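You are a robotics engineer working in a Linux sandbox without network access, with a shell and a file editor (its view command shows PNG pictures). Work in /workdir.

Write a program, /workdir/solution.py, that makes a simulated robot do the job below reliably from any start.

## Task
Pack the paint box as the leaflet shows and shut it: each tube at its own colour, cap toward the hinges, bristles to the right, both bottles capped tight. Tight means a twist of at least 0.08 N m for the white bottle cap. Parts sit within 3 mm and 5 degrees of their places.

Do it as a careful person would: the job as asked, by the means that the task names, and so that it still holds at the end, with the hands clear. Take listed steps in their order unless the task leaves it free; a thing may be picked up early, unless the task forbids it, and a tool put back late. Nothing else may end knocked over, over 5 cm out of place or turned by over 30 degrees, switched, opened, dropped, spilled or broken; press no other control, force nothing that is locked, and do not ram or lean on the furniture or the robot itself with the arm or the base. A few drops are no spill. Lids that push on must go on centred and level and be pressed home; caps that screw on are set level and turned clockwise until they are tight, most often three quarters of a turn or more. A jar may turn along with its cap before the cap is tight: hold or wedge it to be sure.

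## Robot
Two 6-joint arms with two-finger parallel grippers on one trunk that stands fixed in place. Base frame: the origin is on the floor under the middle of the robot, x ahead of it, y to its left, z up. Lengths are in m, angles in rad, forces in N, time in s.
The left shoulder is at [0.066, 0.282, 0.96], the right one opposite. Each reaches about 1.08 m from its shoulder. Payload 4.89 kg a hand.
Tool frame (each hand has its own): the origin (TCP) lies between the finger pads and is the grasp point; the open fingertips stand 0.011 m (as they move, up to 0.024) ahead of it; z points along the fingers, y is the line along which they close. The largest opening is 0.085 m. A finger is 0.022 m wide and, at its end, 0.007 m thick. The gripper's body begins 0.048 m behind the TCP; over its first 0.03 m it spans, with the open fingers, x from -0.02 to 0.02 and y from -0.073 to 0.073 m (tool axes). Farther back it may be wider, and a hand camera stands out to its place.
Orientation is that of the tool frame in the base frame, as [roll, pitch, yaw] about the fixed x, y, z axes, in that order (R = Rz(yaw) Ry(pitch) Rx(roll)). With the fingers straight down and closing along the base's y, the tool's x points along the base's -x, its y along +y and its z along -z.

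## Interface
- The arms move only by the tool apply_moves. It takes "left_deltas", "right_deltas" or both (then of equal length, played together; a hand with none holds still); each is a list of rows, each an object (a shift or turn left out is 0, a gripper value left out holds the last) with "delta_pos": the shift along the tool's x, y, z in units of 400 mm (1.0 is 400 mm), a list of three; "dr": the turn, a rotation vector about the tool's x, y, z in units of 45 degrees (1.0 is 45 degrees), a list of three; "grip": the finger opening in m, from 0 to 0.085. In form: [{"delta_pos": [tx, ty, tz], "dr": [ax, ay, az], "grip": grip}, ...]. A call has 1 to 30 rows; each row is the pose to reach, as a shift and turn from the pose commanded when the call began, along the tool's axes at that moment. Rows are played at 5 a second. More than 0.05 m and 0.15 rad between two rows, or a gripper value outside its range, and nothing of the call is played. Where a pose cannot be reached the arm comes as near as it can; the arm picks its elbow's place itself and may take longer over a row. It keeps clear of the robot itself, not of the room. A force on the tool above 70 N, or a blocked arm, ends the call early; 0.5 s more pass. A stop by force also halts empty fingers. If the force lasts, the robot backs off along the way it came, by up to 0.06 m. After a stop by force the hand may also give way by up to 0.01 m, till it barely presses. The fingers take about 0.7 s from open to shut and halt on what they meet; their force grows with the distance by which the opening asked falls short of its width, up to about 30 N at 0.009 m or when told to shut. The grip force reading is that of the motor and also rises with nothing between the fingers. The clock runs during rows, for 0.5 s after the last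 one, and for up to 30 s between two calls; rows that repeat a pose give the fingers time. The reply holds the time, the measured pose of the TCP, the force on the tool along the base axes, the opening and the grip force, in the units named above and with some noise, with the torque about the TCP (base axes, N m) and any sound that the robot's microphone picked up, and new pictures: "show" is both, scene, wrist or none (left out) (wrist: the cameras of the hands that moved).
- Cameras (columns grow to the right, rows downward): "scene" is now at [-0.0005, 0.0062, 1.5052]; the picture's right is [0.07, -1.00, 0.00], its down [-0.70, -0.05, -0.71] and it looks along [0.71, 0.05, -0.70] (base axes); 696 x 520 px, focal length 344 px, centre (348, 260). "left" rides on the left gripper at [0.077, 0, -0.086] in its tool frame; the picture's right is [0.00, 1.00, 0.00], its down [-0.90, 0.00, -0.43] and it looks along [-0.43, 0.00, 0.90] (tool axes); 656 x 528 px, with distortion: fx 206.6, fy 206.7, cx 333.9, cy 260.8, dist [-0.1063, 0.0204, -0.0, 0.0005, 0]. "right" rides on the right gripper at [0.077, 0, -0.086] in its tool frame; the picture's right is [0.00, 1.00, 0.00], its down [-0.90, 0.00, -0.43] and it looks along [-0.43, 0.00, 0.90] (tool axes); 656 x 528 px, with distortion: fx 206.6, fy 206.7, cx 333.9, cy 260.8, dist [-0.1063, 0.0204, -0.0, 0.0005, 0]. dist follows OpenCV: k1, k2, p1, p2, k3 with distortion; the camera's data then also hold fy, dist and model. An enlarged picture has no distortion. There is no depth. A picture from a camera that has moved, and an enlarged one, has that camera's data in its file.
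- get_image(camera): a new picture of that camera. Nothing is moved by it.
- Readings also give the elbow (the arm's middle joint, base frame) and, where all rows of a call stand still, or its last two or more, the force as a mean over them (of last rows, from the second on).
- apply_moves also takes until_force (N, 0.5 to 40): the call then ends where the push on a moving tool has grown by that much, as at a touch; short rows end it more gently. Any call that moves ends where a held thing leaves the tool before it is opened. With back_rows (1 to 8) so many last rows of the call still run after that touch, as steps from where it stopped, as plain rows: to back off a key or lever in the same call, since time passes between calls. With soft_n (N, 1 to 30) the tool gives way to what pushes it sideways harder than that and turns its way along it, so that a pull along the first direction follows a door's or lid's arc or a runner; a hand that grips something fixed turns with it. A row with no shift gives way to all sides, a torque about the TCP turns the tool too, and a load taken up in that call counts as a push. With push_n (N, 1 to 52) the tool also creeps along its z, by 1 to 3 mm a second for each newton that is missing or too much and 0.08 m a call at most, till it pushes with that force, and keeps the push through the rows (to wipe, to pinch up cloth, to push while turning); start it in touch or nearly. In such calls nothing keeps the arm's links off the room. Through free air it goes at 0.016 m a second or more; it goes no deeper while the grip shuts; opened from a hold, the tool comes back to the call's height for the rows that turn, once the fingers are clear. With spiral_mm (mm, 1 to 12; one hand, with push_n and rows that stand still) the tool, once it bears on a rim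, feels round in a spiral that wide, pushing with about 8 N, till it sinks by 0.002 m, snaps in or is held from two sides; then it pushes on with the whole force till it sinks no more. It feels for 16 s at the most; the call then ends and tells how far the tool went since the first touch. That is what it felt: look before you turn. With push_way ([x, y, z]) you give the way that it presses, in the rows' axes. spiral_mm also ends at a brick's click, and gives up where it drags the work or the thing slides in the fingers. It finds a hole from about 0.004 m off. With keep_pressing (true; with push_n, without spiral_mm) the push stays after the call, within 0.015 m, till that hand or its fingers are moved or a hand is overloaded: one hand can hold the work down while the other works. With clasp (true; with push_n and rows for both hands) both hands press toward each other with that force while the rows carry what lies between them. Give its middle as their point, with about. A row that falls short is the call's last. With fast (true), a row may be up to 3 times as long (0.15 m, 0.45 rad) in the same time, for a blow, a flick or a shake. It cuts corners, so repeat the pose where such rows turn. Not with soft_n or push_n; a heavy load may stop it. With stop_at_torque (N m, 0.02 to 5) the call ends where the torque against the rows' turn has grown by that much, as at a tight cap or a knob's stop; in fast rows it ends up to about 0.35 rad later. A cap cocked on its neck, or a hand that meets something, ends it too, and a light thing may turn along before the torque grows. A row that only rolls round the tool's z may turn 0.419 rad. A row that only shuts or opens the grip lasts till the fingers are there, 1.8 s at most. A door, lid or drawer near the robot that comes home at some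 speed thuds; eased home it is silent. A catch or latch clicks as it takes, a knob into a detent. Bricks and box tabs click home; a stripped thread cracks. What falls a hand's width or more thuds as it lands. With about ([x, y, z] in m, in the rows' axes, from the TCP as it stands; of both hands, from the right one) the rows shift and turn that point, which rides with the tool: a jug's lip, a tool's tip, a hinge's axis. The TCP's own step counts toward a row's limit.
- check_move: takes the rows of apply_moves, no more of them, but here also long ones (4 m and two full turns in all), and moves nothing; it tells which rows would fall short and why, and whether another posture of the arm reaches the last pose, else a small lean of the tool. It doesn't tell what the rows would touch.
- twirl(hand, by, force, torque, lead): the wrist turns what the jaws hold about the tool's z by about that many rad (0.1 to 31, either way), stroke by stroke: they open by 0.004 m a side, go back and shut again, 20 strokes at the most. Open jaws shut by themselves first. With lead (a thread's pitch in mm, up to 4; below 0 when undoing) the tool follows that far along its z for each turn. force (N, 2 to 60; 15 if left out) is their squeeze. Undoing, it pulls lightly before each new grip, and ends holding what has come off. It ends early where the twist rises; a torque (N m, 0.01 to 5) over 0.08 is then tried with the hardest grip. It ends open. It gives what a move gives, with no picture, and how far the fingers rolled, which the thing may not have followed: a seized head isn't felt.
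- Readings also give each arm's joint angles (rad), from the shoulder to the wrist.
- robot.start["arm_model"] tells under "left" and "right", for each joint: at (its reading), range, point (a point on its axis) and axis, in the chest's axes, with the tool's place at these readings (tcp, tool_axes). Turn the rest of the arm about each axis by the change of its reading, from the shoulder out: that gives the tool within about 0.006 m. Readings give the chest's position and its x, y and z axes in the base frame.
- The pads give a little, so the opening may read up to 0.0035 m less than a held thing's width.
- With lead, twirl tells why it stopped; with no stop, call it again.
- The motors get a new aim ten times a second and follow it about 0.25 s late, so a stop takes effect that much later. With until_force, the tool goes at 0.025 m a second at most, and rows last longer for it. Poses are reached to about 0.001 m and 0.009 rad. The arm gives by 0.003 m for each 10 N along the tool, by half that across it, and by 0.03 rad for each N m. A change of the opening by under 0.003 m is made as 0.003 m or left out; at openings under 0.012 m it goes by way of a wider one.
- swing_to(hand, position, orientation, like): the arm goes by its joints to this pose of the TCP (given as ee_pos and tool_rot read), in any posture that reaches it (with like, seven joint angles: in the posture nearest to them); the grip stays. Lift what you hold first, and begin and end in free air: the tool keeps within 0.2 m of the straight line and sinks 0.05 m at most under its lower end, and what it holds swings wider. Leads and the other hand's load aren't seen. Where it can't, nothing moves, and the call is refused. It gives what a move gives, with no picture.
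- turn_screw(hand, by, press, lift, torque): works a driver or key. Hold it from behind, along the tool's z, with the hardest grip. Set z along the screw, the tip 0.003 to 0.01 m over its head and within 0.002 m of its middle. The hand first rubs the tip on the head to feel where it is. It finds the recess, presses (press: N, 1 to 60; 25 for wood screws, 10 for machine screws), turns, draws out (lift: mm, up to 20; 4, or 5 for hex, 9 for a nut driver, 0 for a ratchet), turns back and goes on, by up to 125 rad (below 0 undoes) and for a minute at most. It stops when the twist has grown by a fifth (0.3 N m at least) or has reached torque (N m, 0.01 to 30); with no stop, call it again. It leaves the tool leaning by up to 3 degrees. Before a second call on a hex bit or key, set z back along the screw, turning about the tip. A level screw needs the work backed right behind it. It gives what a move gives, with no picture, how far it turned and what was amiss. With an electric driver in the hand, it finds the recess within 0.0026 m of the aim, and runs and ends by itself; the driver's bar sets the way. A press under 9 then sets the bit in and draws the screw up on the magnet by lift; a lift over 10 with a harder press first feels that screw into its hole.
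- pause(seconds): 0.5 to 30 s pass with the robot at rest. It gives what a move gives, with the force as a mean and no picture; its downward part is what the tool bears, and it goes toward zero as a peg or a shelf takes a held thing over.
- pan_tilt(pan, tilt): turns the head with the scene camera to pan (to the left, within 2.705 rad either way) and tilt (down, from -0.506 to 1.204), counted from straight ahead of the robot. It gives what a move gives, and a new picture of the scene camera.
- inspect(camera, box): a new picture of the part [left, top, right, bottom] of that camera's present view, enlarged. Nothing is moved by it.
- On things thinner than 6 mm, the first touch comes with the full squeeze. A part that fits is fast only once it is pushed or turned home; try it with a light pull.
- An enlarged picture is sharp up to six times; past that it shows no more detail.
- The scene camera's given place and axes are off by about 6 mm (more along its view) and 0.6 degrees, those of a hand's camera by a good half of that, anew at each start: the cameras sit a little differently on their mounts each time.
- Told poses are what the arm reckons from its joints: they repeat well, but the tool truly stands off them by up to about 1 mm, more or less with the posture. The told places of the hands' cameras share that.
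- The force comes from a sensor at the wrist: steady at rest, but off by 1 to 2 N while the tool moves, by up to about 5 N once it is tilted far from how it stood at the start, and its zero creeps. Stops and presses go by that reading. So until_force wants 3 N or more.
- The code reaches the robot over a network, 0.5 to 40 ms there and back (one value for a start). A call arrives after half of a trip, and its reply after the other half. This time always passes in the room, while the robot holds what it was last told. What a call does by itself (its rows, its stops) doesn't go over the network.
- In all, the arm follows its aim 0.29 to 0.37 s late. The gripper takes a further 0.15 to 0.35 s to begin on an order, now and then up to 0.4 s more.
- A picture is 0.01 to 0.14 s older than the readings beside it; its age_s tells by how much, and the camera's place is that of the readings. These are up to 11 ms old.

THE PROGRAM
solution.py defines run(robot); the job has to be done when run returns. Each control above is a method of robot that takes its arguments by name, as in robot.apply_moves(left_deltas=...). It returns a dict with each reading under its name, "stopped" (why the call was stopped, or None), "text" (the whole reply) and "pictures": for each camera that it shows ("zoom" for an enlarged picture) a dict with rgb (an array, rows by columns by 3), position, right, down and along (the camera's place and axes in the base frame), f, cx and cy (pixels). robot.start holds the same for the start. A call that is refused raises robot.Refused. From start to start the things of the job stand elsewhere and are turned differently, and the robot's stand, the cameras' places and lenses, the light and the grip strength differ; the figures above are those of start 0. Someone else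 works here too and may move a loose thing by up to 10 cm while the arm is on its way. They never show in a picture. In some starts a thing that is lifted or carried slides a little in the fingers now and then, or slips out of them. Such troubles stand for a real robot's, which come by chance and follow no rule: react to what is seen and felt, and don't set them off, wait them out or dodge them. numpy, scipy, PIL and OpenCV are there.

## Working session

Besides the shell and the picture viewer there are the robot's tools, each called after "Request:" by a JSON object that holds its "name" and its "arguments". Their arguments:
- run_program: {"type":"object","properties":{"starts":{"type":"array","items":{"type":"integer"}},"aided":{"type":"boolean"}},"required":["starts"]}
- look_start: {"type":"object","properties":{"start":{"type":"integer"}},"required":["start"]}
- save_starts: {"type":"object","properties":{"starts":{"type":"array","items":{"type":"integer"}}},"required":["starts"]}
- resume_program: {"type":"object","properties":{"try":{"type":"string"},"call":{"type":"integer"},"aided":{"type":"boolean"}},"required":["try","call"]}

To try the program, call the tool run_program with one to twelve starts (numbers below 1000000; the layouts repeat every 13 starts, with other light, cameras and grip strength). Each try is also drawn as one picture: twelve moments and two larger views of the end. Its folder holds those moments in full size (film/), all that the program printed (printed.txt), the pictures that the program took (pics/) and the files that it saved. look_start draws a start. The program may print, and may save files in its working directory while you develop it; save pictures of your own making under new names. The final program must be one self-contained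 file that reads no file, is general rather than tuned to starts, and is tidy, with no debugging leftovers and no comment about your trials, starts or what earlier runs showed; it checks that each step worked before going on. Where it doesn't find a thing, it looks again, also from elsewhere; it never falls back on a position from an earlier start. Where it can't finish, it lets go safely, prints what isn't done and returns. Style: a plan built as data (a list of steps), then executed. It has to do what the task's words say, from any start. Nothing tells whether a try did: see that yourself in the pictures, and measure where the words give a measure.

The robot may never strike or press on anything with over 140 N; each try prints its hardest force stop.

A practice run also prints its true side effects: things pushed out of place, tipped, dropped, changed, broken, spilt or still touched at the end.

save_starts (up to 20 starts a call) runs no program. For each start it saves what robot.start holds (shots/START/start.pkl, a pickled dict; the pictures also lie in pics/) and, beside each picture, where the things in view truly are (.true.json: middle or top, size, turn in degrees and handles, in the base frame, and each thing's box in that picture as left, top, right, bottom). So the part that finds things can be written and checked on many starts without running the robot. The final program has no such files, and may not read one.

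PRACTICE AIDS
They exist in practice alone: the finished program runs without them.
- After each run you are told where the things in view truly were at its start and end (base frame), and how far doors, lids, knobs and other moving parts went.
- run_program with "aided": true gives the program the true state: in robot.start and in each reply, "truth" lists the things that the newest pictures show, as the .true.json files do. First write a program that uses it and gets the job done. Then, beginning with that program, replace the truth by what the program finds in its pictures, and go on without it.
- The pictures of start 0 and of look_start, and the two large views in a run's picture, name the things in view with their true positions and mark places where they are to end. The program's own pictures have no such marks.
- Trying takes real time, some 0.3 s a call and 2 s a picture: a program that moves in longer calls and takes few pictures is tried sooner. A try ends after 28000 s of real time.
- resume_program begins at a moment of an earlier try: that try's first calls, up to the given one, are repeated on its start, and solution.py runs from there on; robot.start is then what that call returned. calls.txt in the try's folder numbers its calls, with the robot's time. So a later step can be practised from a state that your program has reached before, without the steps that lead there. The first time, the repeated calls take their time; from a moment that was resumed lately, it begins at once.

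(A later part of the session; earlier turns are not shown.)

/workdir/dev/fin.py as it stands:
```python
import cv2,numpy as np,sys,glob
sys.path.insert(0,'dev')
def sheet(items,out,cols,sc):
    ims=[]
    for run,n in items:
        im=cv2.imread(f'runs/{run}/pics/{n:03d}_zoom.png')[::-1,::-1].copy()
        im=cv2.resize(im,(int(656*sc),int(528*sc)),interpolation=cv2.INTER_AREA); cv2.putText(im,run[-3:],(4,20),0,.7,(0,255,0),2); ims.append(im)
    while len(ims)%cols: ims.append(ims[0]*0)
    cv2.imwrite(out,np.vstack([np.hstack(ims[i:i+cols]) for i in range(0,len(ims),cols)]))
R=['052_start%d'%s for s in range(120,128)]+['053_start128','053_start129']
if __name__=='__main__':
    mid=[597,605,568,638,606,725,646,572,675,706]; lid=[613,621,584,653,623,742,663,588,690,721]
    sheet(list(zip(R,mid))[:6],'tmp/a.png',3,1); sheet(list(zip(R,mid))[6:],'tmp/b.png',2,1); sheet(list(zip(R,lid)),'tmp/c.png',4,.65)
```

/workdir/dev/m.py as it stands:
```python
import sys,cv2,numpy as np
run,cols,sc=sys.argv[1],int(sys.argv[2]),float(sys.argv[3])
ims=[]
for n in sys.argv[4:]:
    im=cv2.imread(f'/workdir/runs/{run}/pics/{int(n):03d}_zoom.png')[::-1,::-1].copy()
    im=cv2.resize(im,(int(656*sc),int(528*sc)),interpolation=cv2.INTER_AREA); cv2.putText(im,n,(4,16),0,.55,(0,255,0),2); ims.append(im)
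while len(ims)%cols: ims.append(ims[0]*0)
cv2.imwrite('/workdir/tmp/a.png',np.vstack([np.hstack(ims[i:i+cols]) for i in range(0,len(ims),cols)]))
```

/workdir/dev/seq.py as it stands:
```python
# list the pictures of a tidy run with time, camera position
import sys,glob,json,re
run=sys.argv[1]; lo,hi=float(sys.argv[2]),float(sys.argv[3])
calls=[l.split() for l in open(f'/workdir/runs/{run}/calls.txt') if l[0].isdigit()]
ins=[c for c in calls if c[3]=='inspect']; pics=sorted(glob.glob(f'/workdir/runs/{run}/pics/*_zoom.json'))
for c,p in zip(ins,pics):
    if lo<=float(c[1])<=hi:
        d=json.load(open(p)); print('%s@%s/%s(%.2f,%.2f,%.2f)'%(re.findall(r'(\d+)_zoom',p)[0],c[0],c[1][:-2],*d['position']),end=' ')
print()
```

```bash
cd /workdir && python dev/seq.py 054_start131 380 760; cat src/50_arm.py
```

```text
297@262/386(0.78,-0.11,0.88) 298@263/386(0.41,0.36,1.11) 301@265/388(0.78,-0.12,0.85) 302@266/388(0.41,0.36,1.11) 310@274/398(0.78,-0.12,0.88) 314@278/406(0.78,0.08,0.99) 317@280/409(0.75,0.01,0.99) 319@282/411(0.78,-0.05,0.99) 321@284/418(0.80,0.25,0.98) 323@286/420(0.80,0.14,0.99) 325@288/423(0.83,0.07,0.99) 328@290/432(0.67,0.21,0.94) 330@292/433(0.62,0.21,0.90) 333@295/438(0.62,0.17,0.99) 335@297/440(0.59,0.10,0.99) 337@299/443(0.62,0.04,0.99) 341@302/473(0.63,-0.05,0.93) 343@304/474(0.69,-0.05,0.91) 352@313/487(0.83,-0.10,0.93) 353@314/488(0.41,0.36,1.11) 355@316/490(0.83,-0.10,0.91) 356@317/490(0.41,0.36,1.11) 368@328/506(0.83,-0.10,0.93) 370@330/517(0.78,-0.32,0.92) 372@332/518(0.78,-0.38,0.90) 383@342/541(0.55,0.16,1.04) 385@344/542(0.55,0.11,1.06) 397@355/567(0.64,-0.16,1.07) 399@357/569(0.64,-0.12,1.10) 413@370/593(0.46,0.02,1.07) 415@372/595(0.46,-0.03,1.01) 427@383/622(0.65,0.11,0.99) 429@385/624(0.62,0.04,0.99) 431@387/627(0.65,-0.02,0.99) 433@389/632(0.71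,-0.16,0.93) 435@391/633(0.65,-0.16,0.91) 438@394/639(0.54,0.33,1.12) 440@396/641(0.50,0.08,1.12) 443@399/646(0.51,-0.10,1.12) 446@401/648(0.55,-0.38,1.12) 448@403/653(0.80,-0.36,0.94) 450@405/654(0.79,-0.42,0.93) 455@410/664(0.83,0.38,1.12) 457@412/667(0.80,0.12,1.14) 460@415/673(0.81,-0.14,1.14) 462@417/675(0.84,-0.42,1.13) 466@420/684(0.72,0.37,0.94) 468@422/685(0.72,0.43,0.93) 471@425/690(0.75,0.50,0.99) 473@427/692(0.72,0.44,0.99) 475@429/695(0.75,0.38,0.99) 477@431/703(0.78,0.07,0.99) 479@433/706(0.75,0.01,0.99) 481@435/708(0.78,-0.05,0.99) 483@437/716(0.73,0.33,1.13) 485@439/718(0.69,0.10,1.13) 489@442/723(0.69,-0.12,1.13) 491@444/726(0.73,-0.38,1.13) 494@447/733(0.54,0.33,1.12) 496@449/736(0.50,0.08,1.12) 499@452/741(0.51,-0.10,1.11) 501@454/743(0.55,-0.38,1.12) 503@456/748(0.82,-0.36,0.93) 505@458/749(0.82,-0.42,0.91) 511@463/759(0.83,0.38,1.12) 


# ---------------------------------------------------------------------------------- moving an arm

class Trouble(Exception):
    """A step did not go as it should."""


# Pictures that show too little can also leave the arithmetic with nothing to work on.
MISHAPS = (Trouble, ValueError, IndexError)


class Rig:
    """The robot with its newest readings."""

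    def __init__(self, robot):
        self.robot, self.state, self.lenses = robot, dict(robot.start), robot.start['pictures']
        self.arms = self.left, self.right = Arm(self, 'left'), Arm(self, 'right')
        self.left.other, self.right.other = self.right, self.left

    def call(self, control, **arguments):
        try:
            reply = getattr(self.robot, control)(**arguments)
        except self.robot.Refused as refusal:
            raise Trouble(f'{control} was refused: {refusal}') from refusal
        self.state.update(reply)
        return reply


class Arm:
    def __init__(self, rig, name):
        self.rig, self.name = rig, name
        self.linkage = Linkage(rig.state['arm_model'][name], np.array(rig.state['chest position']))
        self.aim, self.mount = self.pose, MOUNT
        self.other = self.grey = self.held = self.in_hand = self.held_width = None
        self.mishaps = 0

    def read(self, what):
        return np.array(self.rig.state[f'{self.name}_{what}'])

    @property
    def pose(self):
        return pose(self.read('ee_pos'), Rotation.from_euler('xyz', self.read('tool_rot')).as_matrix())

    @property
    def width(self):
        return float(self.read('gripper_width'))

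    def squeeze(self):
        """The grip's force, as the mean of two readings."""
        first = self.read('gripper_force')
        self.rig.call('pause', seconds=0.5)
        return (first + self.read('gripper_force')) / 2

    def lost_load(self):
        return self.held and (self.width < self.held_width - 2.2 * MM or self.read('gripper_force') < 1 and self.squeeze() < 0.5)

    def hand(self):
        return hand_shape(round(self.width / MM)), self.pose

    def spare(self, T):
        return self.linkage.solve(T)[0]

    def between(self, A, B, step=0.045, swing=0.135):
        """Poses from A to B, round the way that the wrist's range allows."""
        (yaw_a, lean_a), (yaw_b, lean_b) = yaw_and_lean(A), yaw_and_lean(B)
        change = (yaw_b - yaw_a + np.pi) % (2 * np.pi) - np.pi
        rolls = self.linkage.solve(np.array([A, B]))[1]
        change += 2 * np.pi * np.round((rolls[0] - rolls[1] - change) / (2 * np.pi))
        angle = np.hypot(change, np.linalg.norm(lean_b - lean_a)) * (1 + 0.3 * np.linalg.norm([lean_a, lean_b], axis=1).max())
        count = int(np.ceil(max(gap(A, B)[0] / step, angle / swing, 1)))
        return [tool_pose(A[:3, 3] + (B[:3, 3] - A[:3, 3]) * part, yaw_a + change * part, lean_a + (lean_b - lean_a) * part)
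                for part in np.arange(1, count + 1) / count]

    def path(self, *poses, **limits):
        return [T for A, B in zip((self.aim,) + poses, poses) for T in self.between(A, B, **limits) + [B]]

    def rows(self, poses, grip=None):
        rows = []
        for T in poses:
            six = six_of(inv(self.aim) @ T)
            rows.append({'delta_pos': (six[:3] / 0.4).tolist(), 'dr': (six[3:] / (45 * DEG)).tolist()})
            if grip is not None:
                rows[-1]['grip'] = float(np.clip(grip, 0, OPEN))
        return rows

    def play(self, poses, grip=None, **options):
        """Run through poses; returns why the arm stopped early, or None."""
        poses = list(poses)
        while poses:
            count = next((i for i, T in enumerate(poses[:30]) if gap(self.aim, T)[1] > 2.9), 30)
            part, poses = poses[:count], poses[count:]
            reply = self.rig.call('apply_moves', **{self.name + '_deltas': self.rows(part, grip)}, **options)
            if reply['stopped'] or gap(part[-1], self.pose)[0] > 0.012:
                self.aim = self.pose
                return reply['stopped'] or 'fell short'
            self.aim = part[-1]
        return None

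    def move(self, *poses, grip=None, **options):
        """Go through poses in free air and come to rest; back away from anything that stops the arm."""
        way = [self.aim] + self.path(*poses)
        stopped = self.play(way[1:], grip, **options)
        if stopped:
            if 'left the tool' not in stopped:
                reached = np.argmin([np.dot(gap(T, self.pose), (1, 0.1)) for T in way])
                self.play(self.path(*way[:reached][:-3:-1]))
            raise Trouble(f'the {self.name} arm was stopped: {stopped}')
        if self.lost_load():
            raise Trouble(f'the {self.held.name} has slipped out of the fingers')

    def steer(self, T, within=0.25 * MM):
        """Go to a pose close by and correct for the joints' friction."""
        self.move(T)
        for _ in range(3):
            off, askew = gap(self.pose, T)
            if max(off, 0.1 * askew) < within:
                break
            self.move(self.aim @ inv(self.pose) @ T)
        self.aim = T

    def feel(self, T, force=4, step=0.005):
        """Go slowly to a pose, or until something is touched; tells how far short of it the tool is."""
        way = unit((T - self.aim)[:3, 3])
        self.play(self.path(T, step=step), until_force=force)
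        return (T - self.pose)[:3, 3] @ way

    def press(self, T, force):
        """Shift sideways to over or under a pose, while pushing straight down."""
        level = pose((*T[:2, 3], self.aim[2, 3]), T[:3, :3])
        rows = self.rows(self.path(level, step=max(MM, gap(self.aim, level)[0] / 24)) + [level] * 2)
        self.rig.call('apply_moves', **{self.name + '_deltas': rows}, push_n=force, push_way=(-UP @ self.aim[:3, :3]).tolist())
        self.aim = pose((*T[:2, 3], self.pose[2, 3]), T[:3, :3])

    def jaws(self, opening):
        self.play([self.aim] * 2, opening)

    def twirl(self, **settings):
        reply = self.rig.call('twirl', hand=self.name, **settings)
        self.aim = self.pose
        return reply

    def look(self, points, margin=0.01):
        """An enlarged picture that holds these points."""
        local = apply(inv(self.pose @ self.mount), points)
        flat = np.vstack([(local[:, :2] + side * margin) / np.maximum(local[:, 2:], 0.03) for side in (-1, 1)])
        flat[:, 1] = np.minimum(flat[:, 1], 0.62)
        lens, square = self.rig.lenses[self.name], np.sum(flat ** 2, axis=1, keepdims=True)
        size = np.array(lens['rgb'].shape[1::-1])
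        pixels = flat * (1 + lens['dist'][0] * square + lens['dist'][1] * square ** 2) * lens['f'] + (lens['cx'], lens['cy'])
        low, high = np.clip([pixels.min(0), pixels.max(0)], 0, size)
        half = np.clip(np.max((high - low) / size), 1 / 6, 1) * size / 2
        middle = np.clip((low + high) / 2, half, size - half)
        box = np.round(np.r_[middle - half, middle + half]).astype(int).tolist()
        picture, tool = self.rig.call('inspect', camera=self.name, box=box)['pictures']['zoom'], self.pose
        view = View(picture, tool @ self.mount, [(finger_screen(round(self.width / MM)), tool), self.other.hand()], self.grey)
        view.tool, view.opening = tool, round(self.width / MM, 1)
        return view
```

View /workdir/runs/054_start131/film.png

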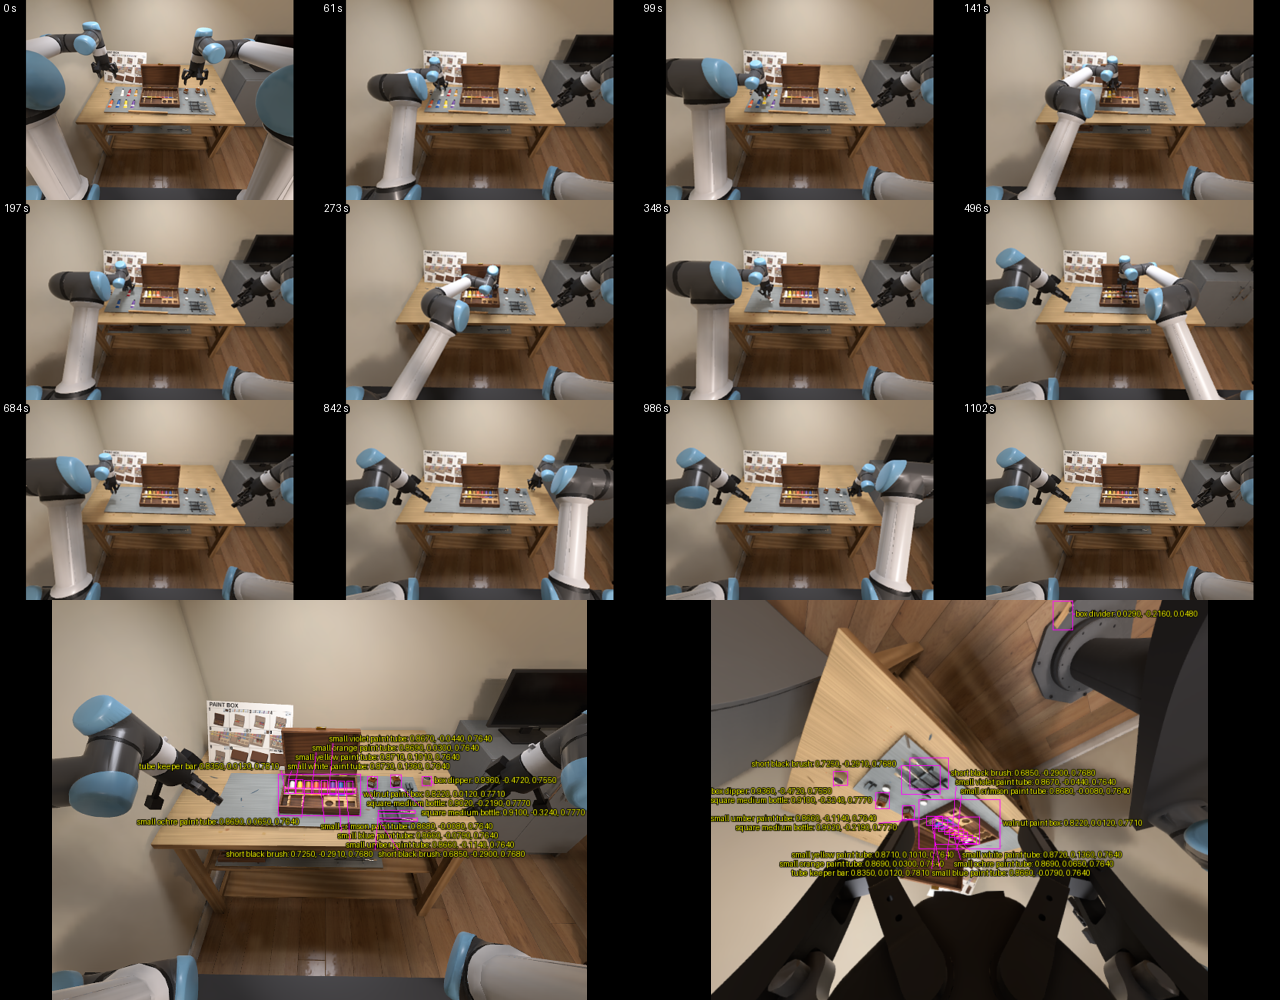

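```bash
cd /workdir && cat src/60_plan.py
```

```text
# ---------------------------------------------------------------------------------- choosing grips and ways

HOVER = 0.045
POOR_HOLD, REGRASP = 3.0, 6.0
LOST_MOTION = 1.5 * MM
ARMS_APART = 0.115
# Ever tighter berths for a way: how far the load may sag, the room wanted at the ends, and how fast it widens from there.
BERTHS = ((0.04, 0.012, 0.12), (0.025, 0.012, 0.12), (0.025, 0.012, 0.03), (0, 0.012, 0.03), (0, 0.003, 0.06), (0, 0.003, 0.015))
PARKING = {'left': tool_pose((0.50, 0.30, 1.06), -35 * DEG, (-14 * DEG, -20 * DEG)),
           'right': tool_pose((0.48, -0.38, 1.06), 50 * DEG, (19 * DEG, -16 * DEG))}


class Station:
    """A pose at which a part is taken up, put down, or passed from hand to hand in the air."""

    def __init__(self, T, cost=0.0, final=False, airborne=False, most_lean=62 * DEG):
        self.pose, self.cost, self.final, self.airborne, self.most_lean = T, cost, final, airborne, most_lean


class Hold:
    """An arm that has a part by a grip at a station, with the opening at which its fingers come and go."""

    def __init__(self, arm, grip, station, tool, opening, cost):
        self.arm, self.grip, self.station, self.tool, self.opening, self.cost = arm, grip, station, tool, opening, cost
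        self.part_pose = tool @ inv(grip.pose)

    def backed(self, distance=HOVER):
        """The tool drawn back from the part, as nearly upward as its fingers allow."""
        y = self.tool[:3, 1]
        away = -self.tool[:3, 2] if self.station.airborne else unit(UP - y * y[2])
        return shift(*away * distance) @ self.tool


def links_line(arm, tool):
    joints = arm.linkage.solve(tool)[2]
    return np.vstack([np.linspace(a, b, count) for a, b, count in zip(joints, joints[1:], (14, 5, 2, 5, 2))])


def links_room(arm, tool, things, other_tool):
    """The room round the forearm and wrist, to the other arm and to the first four things: the furniture and the case."""
    line = links_line(arm, tool)
    apart = np.linalg.norm(line[:, None] - links_line(arm.other, other_tool), axis=2).min()
    return min([apart - 0.07] + [shape.clearance(apply(inv(T), line), 0.08) for shape, T in things[:4]]) - 0.05


def hand_room(tool, opening, things, limit=0.02):
    return room(hand_shape(round(opening / MM * 2) / 2), tool, things, limit)


class Route:
    """The search for the cheapest chain of holds that brings a part to one of its goals."""

    def __init__(self, scene, arms, part, goals=()):
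        self.scene, self.arms, self.part, self.goals = scene, arms, part, list(goals)
        self.things, self.grips = scene.things(part), list(part.kind.grips)
        self.holder = next((arm for arm in arms if arm.held is part), None)
        if self.holder:
            self.grips.append(Grip(inv(self.holder.in_hand), self.holder.held_width, 0.0))
        self.rough, self.hold = functools.lru_cache(None)(self.rough), functools.lru_cache(None)(self.hold)

    def rough(self, station):
        """All tool poses for a station, by twin and grip, and what they cost each arm by reach and lean alone."""
        tools = station.pose @ np.array(self.part.kind.twins)[:, None] @ np.array([grip.pose for grip in self.grips])
        lean = np.arccos(np.clip(-tools[..., 2, 2], -1, 1))
        cost = (lean / (40 * DEG)) ** 2 + 0.3 * (1 + tools[..., 0, 0]) + [grip.cost for grip in self.grips]
        spare = np.array([np.min([arm.spare(T) for T in (tools, shift(z=HOVER) @ tools)], axis=0)
                          for arm in self.arms])
        cost = cost + np.maximum(0, 1.2 - spare / 0.04) ** 2
        return tools, np.where((spare > 0.008) & (lean < station.most_lean), cost, np.inf)

    def links_clear(self, arm, tool):
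        return links_room(arm, tool, self.things, PARKING[arm.other.name]) > 0.004

    def hold(self, station, arm, grip, taking):
        """The best hold at a station that keeps clear of everything, or None."""
        tools, costs = self.rough(station)
        width = self.grips[grip].width
        for twin in np.argsort(costs[arm, :, grip])[:np.isfinite(costs[arm, :, grip]).sum()]:
            tool = tools[twin, grip]
            if taking and self.part.failures(tool) > 2 or not self.links_clear(self.arms[arm], tool):
                continue
            for play, cost in ((12, 0.0), (7, 0.4), (4, 1.0), (2.8, 2.0)) if taking else ((6, 0.0), (2.8, 0.2)):
                opening = min(width + play * MM, OPEN)
                left = hand_room(tool, opening, self.things, 3 * MM)
                cost += costs[arm, twin, grip] + max(0, 1 - left / (2.5 * MM)) + 2 * self.part.failures(tool)
                hold = Hold(self.arms[arm], self.grips[grip], station, tool, opening, cost)
                if left > 0.3 * MM and all(self.links_clear(hold.arm, T) and hand_room(T, opening, self.things, 3 * MM) > 1 * MM
                                           for T in (hold.backed(), shift(z=HOVER) @ tool)):
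                    return hold
        return None

    def free_spots(self, avoid=(), at_once=False):
        """Level places with room round them, for each way that the part can lie and face.

        They are those where it lies steadily, or if it is to be put down at once, those that the hand reaches with it.
        """
        kind, scene = self.part.kind, self.scene
        rows = [scene.bench @ shift(y=y) for y in (-0.125, -0.06, 0.02)] + [scene.table @ shift(0, -0.21, TABLE_TOP - MAT_TOP)]
        spots = [row @ shift(x) for row in rows for x in np.arange(-0.36, 0.4, 0.06)]
        others = scene.case() + scene.loose(self.part) + [(FIXTURES, scene.bench)] + list(avoid)
        middle = (self.part.pose[:3, 3] + self.goals[0].pose[:3, 3]) / 2 if self.goals else self.part.pose[:3, 3]
        spots.sort(key=lambda spot: np.linalg.norm(spot[:2, 3] - (0.68, middle[1])) + 0.03 * (spot[2, 3] < MAT_TOP - MM))
        for resting, fold in kind.lies:
            rolls, size = 4.0 * (kind.round and fold == 1), np.ptp(apply(resting, kind.shape.corners), axis=0)
            if not at_once and size[:2].min() < 0.4 * size[2]:
                continue
            for yaw in np.arange(0, 360 / fold, 45) if fold else [0]:
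                poses = [spot @ turn('z', yaw * DEG) @ resting for spot in spots]
                poses = [T for T in poses if not at_once or self.holder.spare(T @ np.array(kind.twins) @ self.grips[-1].pose).max() > 0.03]
                free = (T for T in poses if self.level_under(T) and room(kind.shape, T, others, 0.024) > 0.022)
                yield from (Station(T, REGRASP + rolls + 0.1 * rank) for rank, T in enumerate(itertools.islice(free, 0, 5, 2)))

    def level_under(self, T):
        """Whether the part lies wholly on the mat or wholly on the table."""
        corners, scene = apply(T, self.part.shape.corners), self.scene
        if corners[:, 2].min() > MAT_TOP - 4 * MM:
            return scene.within(scene.bench, corners, (0.42, 0.152)).all()
        return (scene.table_seen and scene.within(scene.table, corners, (0.58, 0.25)).all()
                and not scene.within(scene.bench, corners, (0.432, 0.162)).any())

    def roomier_shifts(self):
        """Level shifts that would give the part more room, the best first."""
        part, scene = self.part, self.scene
        others = scene.case() + scene.loose(part) + [(FIXTURES, scene.bench), (BACKDROP, scene.table)]
        if part.corners()[:, 2].min() < MAT_TOP - 4 * MM:
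            others.append((MAT.shape, scene.bench))
        now, steps = room(part.shape, part.pose, others), []
        for step in np.vstack([ring(2, 0, length, sides=12) for length in (0.02, 0.03, 0.06, 0.09)]) @ scene.box[:3, :3].T:
            rooms = [room(part.shape, shift(*step * share) @ part.pose, others, 0.03) for share in (0.1, 0.3, 0.6, 1)]
            if min(rooms) > min(now - 0.5 * MM, 2 * MM) and self.level_under(shift(*step) @ part.pose):
                steps.append((rooms[-1] - 0.15 * np.linalg.norm(step) - 0.4 * max(0.0, part.pose[0, 3] + step[0] - 0.9), step))
        return [step for _, step in sorted(steps, key=lambda pair: -pair[0])[:6]]

    def fingertip_poses(self, step):
        """Poses at which shut fingertips get a purchase on the part, to draw it by a shift.

        A brush would roll away except at its flat ferrule, and a tube goes toward its tail only if hooked by its shoulder.
        """
        part, way = self.part, unit(step)
        hooked = part.kind is TUBE and way @ part.pose[:3, 1] < -0.5
        spot = np.r_[apply(part.pose, (0.045 * (part.kind is BRUSH), 0.029 * hooked, 0))[:2], part.corners()[:, 2].max()]
        leans = [lean for size in (20, 40, 55) for lean in ring(2, 0, size * DEG, sides=8) if not hooked or abs(unit(lean) @ way) < 0.4]
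        for lean in [np.zeros(3)] * (not hooked) + leans:
            for ahead, yaw in itertools.product((-2,) if lean.any() else (-3, 0, 3, 5.5, 8), range(0, 360, 45)):
                tool = tool_pose((0, 0, 0), heading(self.scene.box) + yaw * DEG, lean[:2])
                corners = apply(tool, hand_shape(0).corners)
                yield shift(*spot + way * ahead * MM - corners[corners[:, 2] < corners[:, 2].min() + 0.5 * MM].mean(0)) @ tool

    def drag(self):
        """A way to draw the part onto a goal that it lies just beside, or else to more room: an arm, its pose and the shift."""
        part = self.part
        steps = [(goal.pose - part.pose)[:3, 3] * (1, 1, 0) for goal in self.goals[:1] if gap(goal.pose, part.pose)[0] < 0.012]
        for step in [step + unit(step) * LOST_MOTION for step in steps] or (self.roomier_shifts() if part.searches else []):
            for tool, arm in itertools.product(self.fingertip_poses(step), self.arms):
                if part.failures(tool) < 2 and all(
                        arm.spare(T) > 0.012 and self.links_clear(arm, T) and hand_room(T, 0, self.things, 3 * MM) > 1 * MM
                        for T in (tool, shift(*step) @ tool, shift(z=HOVER) @ tool, shift(*step + UP * HOVER) @ tool)):
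                    return arm, tool, step
        return None

    def passing_places(self):
        between = self.scene.bench @ shift(0, -0.19, 0.21)
        for (resting, _), yaw, tilt in itertools.product(self.part.kind.lies, range(0, 360, 90), (-45, 45)):
            T = between @ turn('y', tilt * DEG) @ turn('z', yaw * DEG) @ pose(axes=resting[:3, :3])
            yield Station(T, 1.5 * REGRASP, airborne=True)

    def apart(self, giving, taking):
        """Whether two hands can have the part at once."""
        hand = [(hand_shape(round(giving.opening / MM)), giving.tool)]
        return giving.arm is not taking.arm and all(
            links_room(taking.arm, T, [], giving.tool) > ARMS_APART and hand_room(T, taking.opening, hand) > 0.01
            for T in (taking.tool, taking.backed()))

    def search(self, stations):
        """A* over holds. Clearances are worked out only for the links that come to the front of the queue."""
        to_goal = np.min([self.rough(goal)[1].min(1) + goal.cost for goal in self.goals], axis=0)
        rest = np.minimum(to_goal, REGRASP + 1)
        queue, order, done = [], itertools.count(), set()

        def offer(spent, guess, chain, link):
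            heapq.heappush(queue, (spent + guess, next(order), spent, chain, link))

        def take(spent, chain, station):
            costs = self.rough(station)[1].min(1)[:, :len(self.part.kind.grips)]
            for arm, grip in np.argwhere(np.isfinite(costs)).tolist():
                offer(spent, costs[arm, grip] + rest[arm, grip], chain, (station, arm, grip, True))

        def bring(spent, chain, arm, grip):
            for station in stations:
                cost = self.rough(station)[1][arm, :, grip].min() + station.cost
                if np.isfinite(cost):
                    offer(spent, cost + (not station.final), chain, (station, arm, grip, False))

        if self.holder:
            bring(0.0, [], self.arms.index(self.holder), len(self.grips) - 1)
        else:
            take(0.0, [], Station(self.part.pose))
        while queue and self.hold.cache_info().misses < 2500:
            _, _, spent, chain, link = heapq.heappop(queue)
            station, arm, grip, taking = link
            key = (arm, grip) if taking else (station, arm, grip) if station.airborne else station
            hold = None if key in done else self.hold(*link)
            if hold is None:
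                continue
            if not chain or chain[-1] is not hold:
                if taking and station.airborne and not self.apart(chain[-1], hold):
                    continue
                spent += hold.cost + station.cost * (not taking)
                offer(spent, rest[arm, grip] if taking else not station.final, chain + [hold], link)
            elif station.final:
                return chain
            else:
                done.add(key)
                bring(spent, chain, arm, grip) if taking else take(spent, chain, station)
        return None

    def to_free_spot(self):
        self.goals = [Station(shift(z=drop) @ spot.pose, spot.cost + 500 * drop, final=True)
                      for spot in self.free_spots(at_once=True) for drop in (0, 4 * MM, 12 * MM)]
        return self.search(self.goals) if self.goals else None

    def holds(self):
        """The chain of holds, straight to a goal if that can be done, else by way of other stations."""
        return self.goals and (self.search(self.goals) or self.search([*self.goals, *self.free_spots(), *self.passing_places()]))


def clear_way(arm, goal, things, opening):
    """Poses that lead the hand and its load round everything to a goal.

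    Only the ends of the way may be tight, and between them the load gets room to sag in the fingers, if that can be had.
    """
    def round_load(T):
        return room(arm.held.shape, T @ arm.in_hand, things) if arm.held else 1.0

    def left(T):
        return min(round_load(T), hand_room(T, opening, things), links_room(arm, T, things, arm.other.aim) + 0.008)

    def stood_off(T, height, back):
        toward = unit(arm.linkage.base[:2] - T[:2, 3])
        return shift(*toward * back, max(0.0, height - T[2, 3])) @ T

    def wanted(T, at_ends, widening):
        return min(0.012, *(min(at_ends, margin - 1 * MM) + widening * np.dot(gap(end, T), (1, 0.1)) for end, margin in ends))

    start = arm.aim
    ends, top = [(T, left(T)) for T in (start, goal)], max(start[2, 3], goal[2, 3])
    ways = [[]] + [[stood_off(start, height, a), stood_off(goal, height, b)] for height in (top, 0.87, 0.93, 1.0, 1.07)
                   if height >= top for a, b in itertools.product((0.0, 0.08, 0.2), repeat=2)]
    ways.sort(key=lambda way: np.linalg.norm(np.diff([T[:3, 3] for T in (start, *way, goal)], axis=0), axis=1).sum())
    for (sag, *berth), way in itertools.product(BERTHS, ways):
        poses = arm.path(*way, goal, step=0.02, swing=0.15)
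        between = [T for T in poses if min(np.linalg.norm((T - end)[:2, 3]) for end in (start, goal)) > 0.015]
        if (arm.spare(np.array(poses)).min() > min(0.004, arm.spare(start) - 1 * MM)
                and all(round_load(shift(z=-sag) @ T) > 0.5 * MM for T in between if sag)
                and all(left(T) > wanted(T, *berth) for T in poses)):
            return [*way, goal]
    raise Trouble(f'no clear way for the {arm.name} arm')
```

```bash
cd /workdir && python dev/m.py 054_start131 4 .72 370 372 383 385 397 399 413 415 433 435 448 450; sed -n '328,384p' runs/054_start131/calls.txt | paste - - - -; grep -n "DIVIDER" src/25_shapes.py src/20_hand.py; grep -n "class Grip" -A32 src/2*.py; grep -n "class Kind" -A40 src/25_shapes.py
```

```text
328 506.2 s inspect	329 517.5 s apply_moves	330 517.5 s inspect	331 518.8 s apply_moves
332 518.8 s inspect	333 520.3 s apply_moves	334 521.4 s apply_moves	335 522.5 s apply_moves
336 523.5 s apply_moves	337 525.6 s apply_moves	338 527.3 s apply_moves	339 528.5 s apply_moves
340 538.6 s apply_moves	341 541.1 s apply_moves	342 541.1 s inspect	343 542.5 s apply_moves
344 542.5 s inspect	345 544.0 s apply_moves	346 545.1 s apply_moves	347 547.1 s apply_moves
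348 548.8 s apply_moves	349 550.5 s apply_moves	350 551.6 s apply_moves	351 554.5 s apply_moves
352 556.4 s apply_moves	353 564.7 s apply_moves	354 567.8 s apply_moves	355 567.8 s inspect
356 569.1 s apply_moves	357 569.1 s inspect	358 570.6 s apply_moves	359 571.6 s apply_moves
360 572.7 s apply_moves	361 573.8 s apply_moves	362 575.9 s apply_moves	363 578.2 s apply_moves
364 580.4 s apply_moves	365 581.6 s apply_moves	366 586.5 s apply_moves	367 588.4 s apply_moves
368 590.8 s apply_moves	369 593.7 s apply_moves	370 593.7 s inspect	371 595.0 s apply_moves
372 595.0 s inspect	373 596.6 s apply_moves	374 598.6 s apply_moves	375 600.1 s apply_moves
376 601.6 s apply_moves	377 602.9 s apply_moves	378 606.0 s apply_moves	379 608.0 s apply_moves
380 615.0 s apply_moves	381 616.5 s pause	382 622.0 s apply_moves	383 622.0 s inspect
384 624.5 s apply_moves			
src/25_shapes.py:18:BAR_NOTCH, DIVIDER_GROOVE, RACKS, NOTCHES = 13.2, 10.55, (-125, -68), (-28, -54, -80)
src/25_shapes.py:31:        solids += [block((DIVIDER_GROOVE + side * 2.45, DIVIDER_GROOVE + side * 6.95), ys, (6, 30), 'beech')
src/25_shapes.py:157:DIVIDER = Kind('divider', Shape([bevelled((2, 39.5, 15), 0.8, 'beech')]), [(LEVEL, 2), (ON_SIDE, 2)], HALF_TURNS, [
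src/20_hand.py:68:class Grip:
src/20_hand.py-69-    """A way to hold a thing: the tool's pose in the thing's frame, and the thing's width there."""
src/20_hand.py-70-
src/20_hand.py-71-    def __init__(self, T, width, cost):
src/20_hand.py-72-        self.pose, self.width, self.cost = T, width, cost
src/20_hand.py-73-
src/20_hand.py-74-    def centred(self, T):
src/20_hand.py-75-        """A thing's pose in the tool's frame, after the closing fingers have brought it to their middle."""
src/20_hand.py-76-        return shift(y=-(T @ self.pose)[1, 3]) @ T
src/20_hand.py-77-
src/20_hand.py-78-
src/20_hand.py-79-def pinch(centre, width, depth, frame=np.eye(4), leans=range(-60, 61, 10), rolls=(0,), cost=0.0):
src/20_hand.py-80-    """Grips on a point of a thing (in mm), with the pads reaching a depth beyond that point.
src/20_hand.py-81-
src/20_hand.py-82-    The fingers come down the frame's z and close along its y; they lean about y and roll about x, in degrees.
src/20_hand.py-83-    """
src/20_hand.py-84-    grips = []
src/20_hand.py-85-    for lean, roll in itertools.product(leans, rolls):
src/20_hand.py-86-        sin, cos, aside = abs(np.sin(lean * DEG)), np.cos(lean * DEG), np.clip(-lean / 5, -5, 5)
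src/20_hand.py-87-        bite = max(2.5, (depth + sin * abs(aside) - max(sin * x + cos * z for x, z in PAD)) / cos)
src/20_hand.py-88-        T = pose(np.array(centre) * MM) @ frame @ tool_pose((0, 0, 0)) @ turn('x', roll * DEG) @ turn('y', lean * DEG)
src/20_hand.py-89-        grips.append(Grip(T @ shift(-aside * MM, 0, bite * MM - tip_ahead(width * MM)), width * MM, cost + abs(roll) / 40))
src/20_hand.py-90-    return grips
108:class Kind:
109-    """A sort of thing: its shape, how it can lie on a table, and the turns that leave it the same.
110-
111-    Each lie is an orientation with the number of like headings in a full turn (0 if it is round).
112-    """
113-
114-    def __init__(self, name, shape, lies, twins=(), grips=()):
115-        self.name, self.shape, self.grips = name, shape, grips
116-        self.twins = [np.eye(4), *twins]
117-        self.lies = [(shift(z=-apply(T, shape.corners)[:, 2].min()) @ T, fold) for T, fold in lies]
118-        self.radius = np.linalg.norm(shape.corners, axis=1).max()
119-        self.round = lies[0][1] == 0
120-        self.axis = 2 if self.round else np.ptp(shape.corners, axis=0).argmax()
121-
122-
123-def from_the_side(width, length, depth, at=0):
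124-    """Grips on a lying jar: across it, or by its two ends."""
125-    leans = range(-60, 61, 10)
126-    return [grip for way in (LEVEL, turn('z', np.pi)) for grip in
127-            pinch((0, 0, at), width, depth, ON_SIDE @ way, leans, cost=0.3)
128-            + pinch((0, 0, 0), length, depth, ON_SIDE @ ACROSS @ way, leans, cost=1)]
129-
130-
131-TABLE_TOP, MAT_TOP = 0.740, 0.752
132-TABLE_CORNERS = (0.48, -0.72), (1.16, 0.72)
133-LEVEL, ON_SIDE, OVERTURNED = np.eye(4), turn('y', 90 * DEG), turn('x', 180 * DEG)
134-ROLLED, ACROSS = turn('x', 90 * DEG), turn('z', 90 * DEG)
135-HALF_TURNS = [turn(axis, np.pi) for axis in 'xyz']
136-SPINS = [turn('z', k * 30 * DEG) for k in range(1, 12)]
137-
138-TABLE, BENCH, LID, STAND = table_shape(), bench_shape(), lid_shape(), shift(0.395, 0.0845, 0.015)
139-TOP, BACKDROP = Shape(TABLE.solids[:1], spacing=4 * MM), Shape(TABLE.solids[2:], spacing=1)
140-FIXTURES, REST = Shape(BENCH.solids[1:]), Shape(BENCH.solids[3:])
141-# A touch from behind would throw the lid shut, so the hands give it a wider berth there.
142-LID_BERTH = Shape([block((-160, 160), (-206.3, -2.3), (28, 44)), *LID.solids[1:]])
143-MAT = Kind('mat', Shape([block((-429, 429), (-159, 159), (-12, 0), 'mat')], 4 * MM), [(LEVEL, 2)])
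144-BOX = Kind('box', box_shape(), [(LEVEL, 1)])
145-RESTING_TUBE = turn('x', 7.9 * DEG)
146-TUBE = Kind('tube', tube_shape(), [(RESTING_TUBE, 1)], HALF_TURNS[1:2], [
147-    grip for way in (90, -90) for depth, step, cost in ((4.5, 5, 0), (2, 10, 2)) for grip in pinch(
148-        (0, 25, 0), 21.5, depth, inv(RESTING_TUBE) @ turn('z', way * DEG), range(-50, 51, step), (0, -10, 10, -20, 20), cost)])
```

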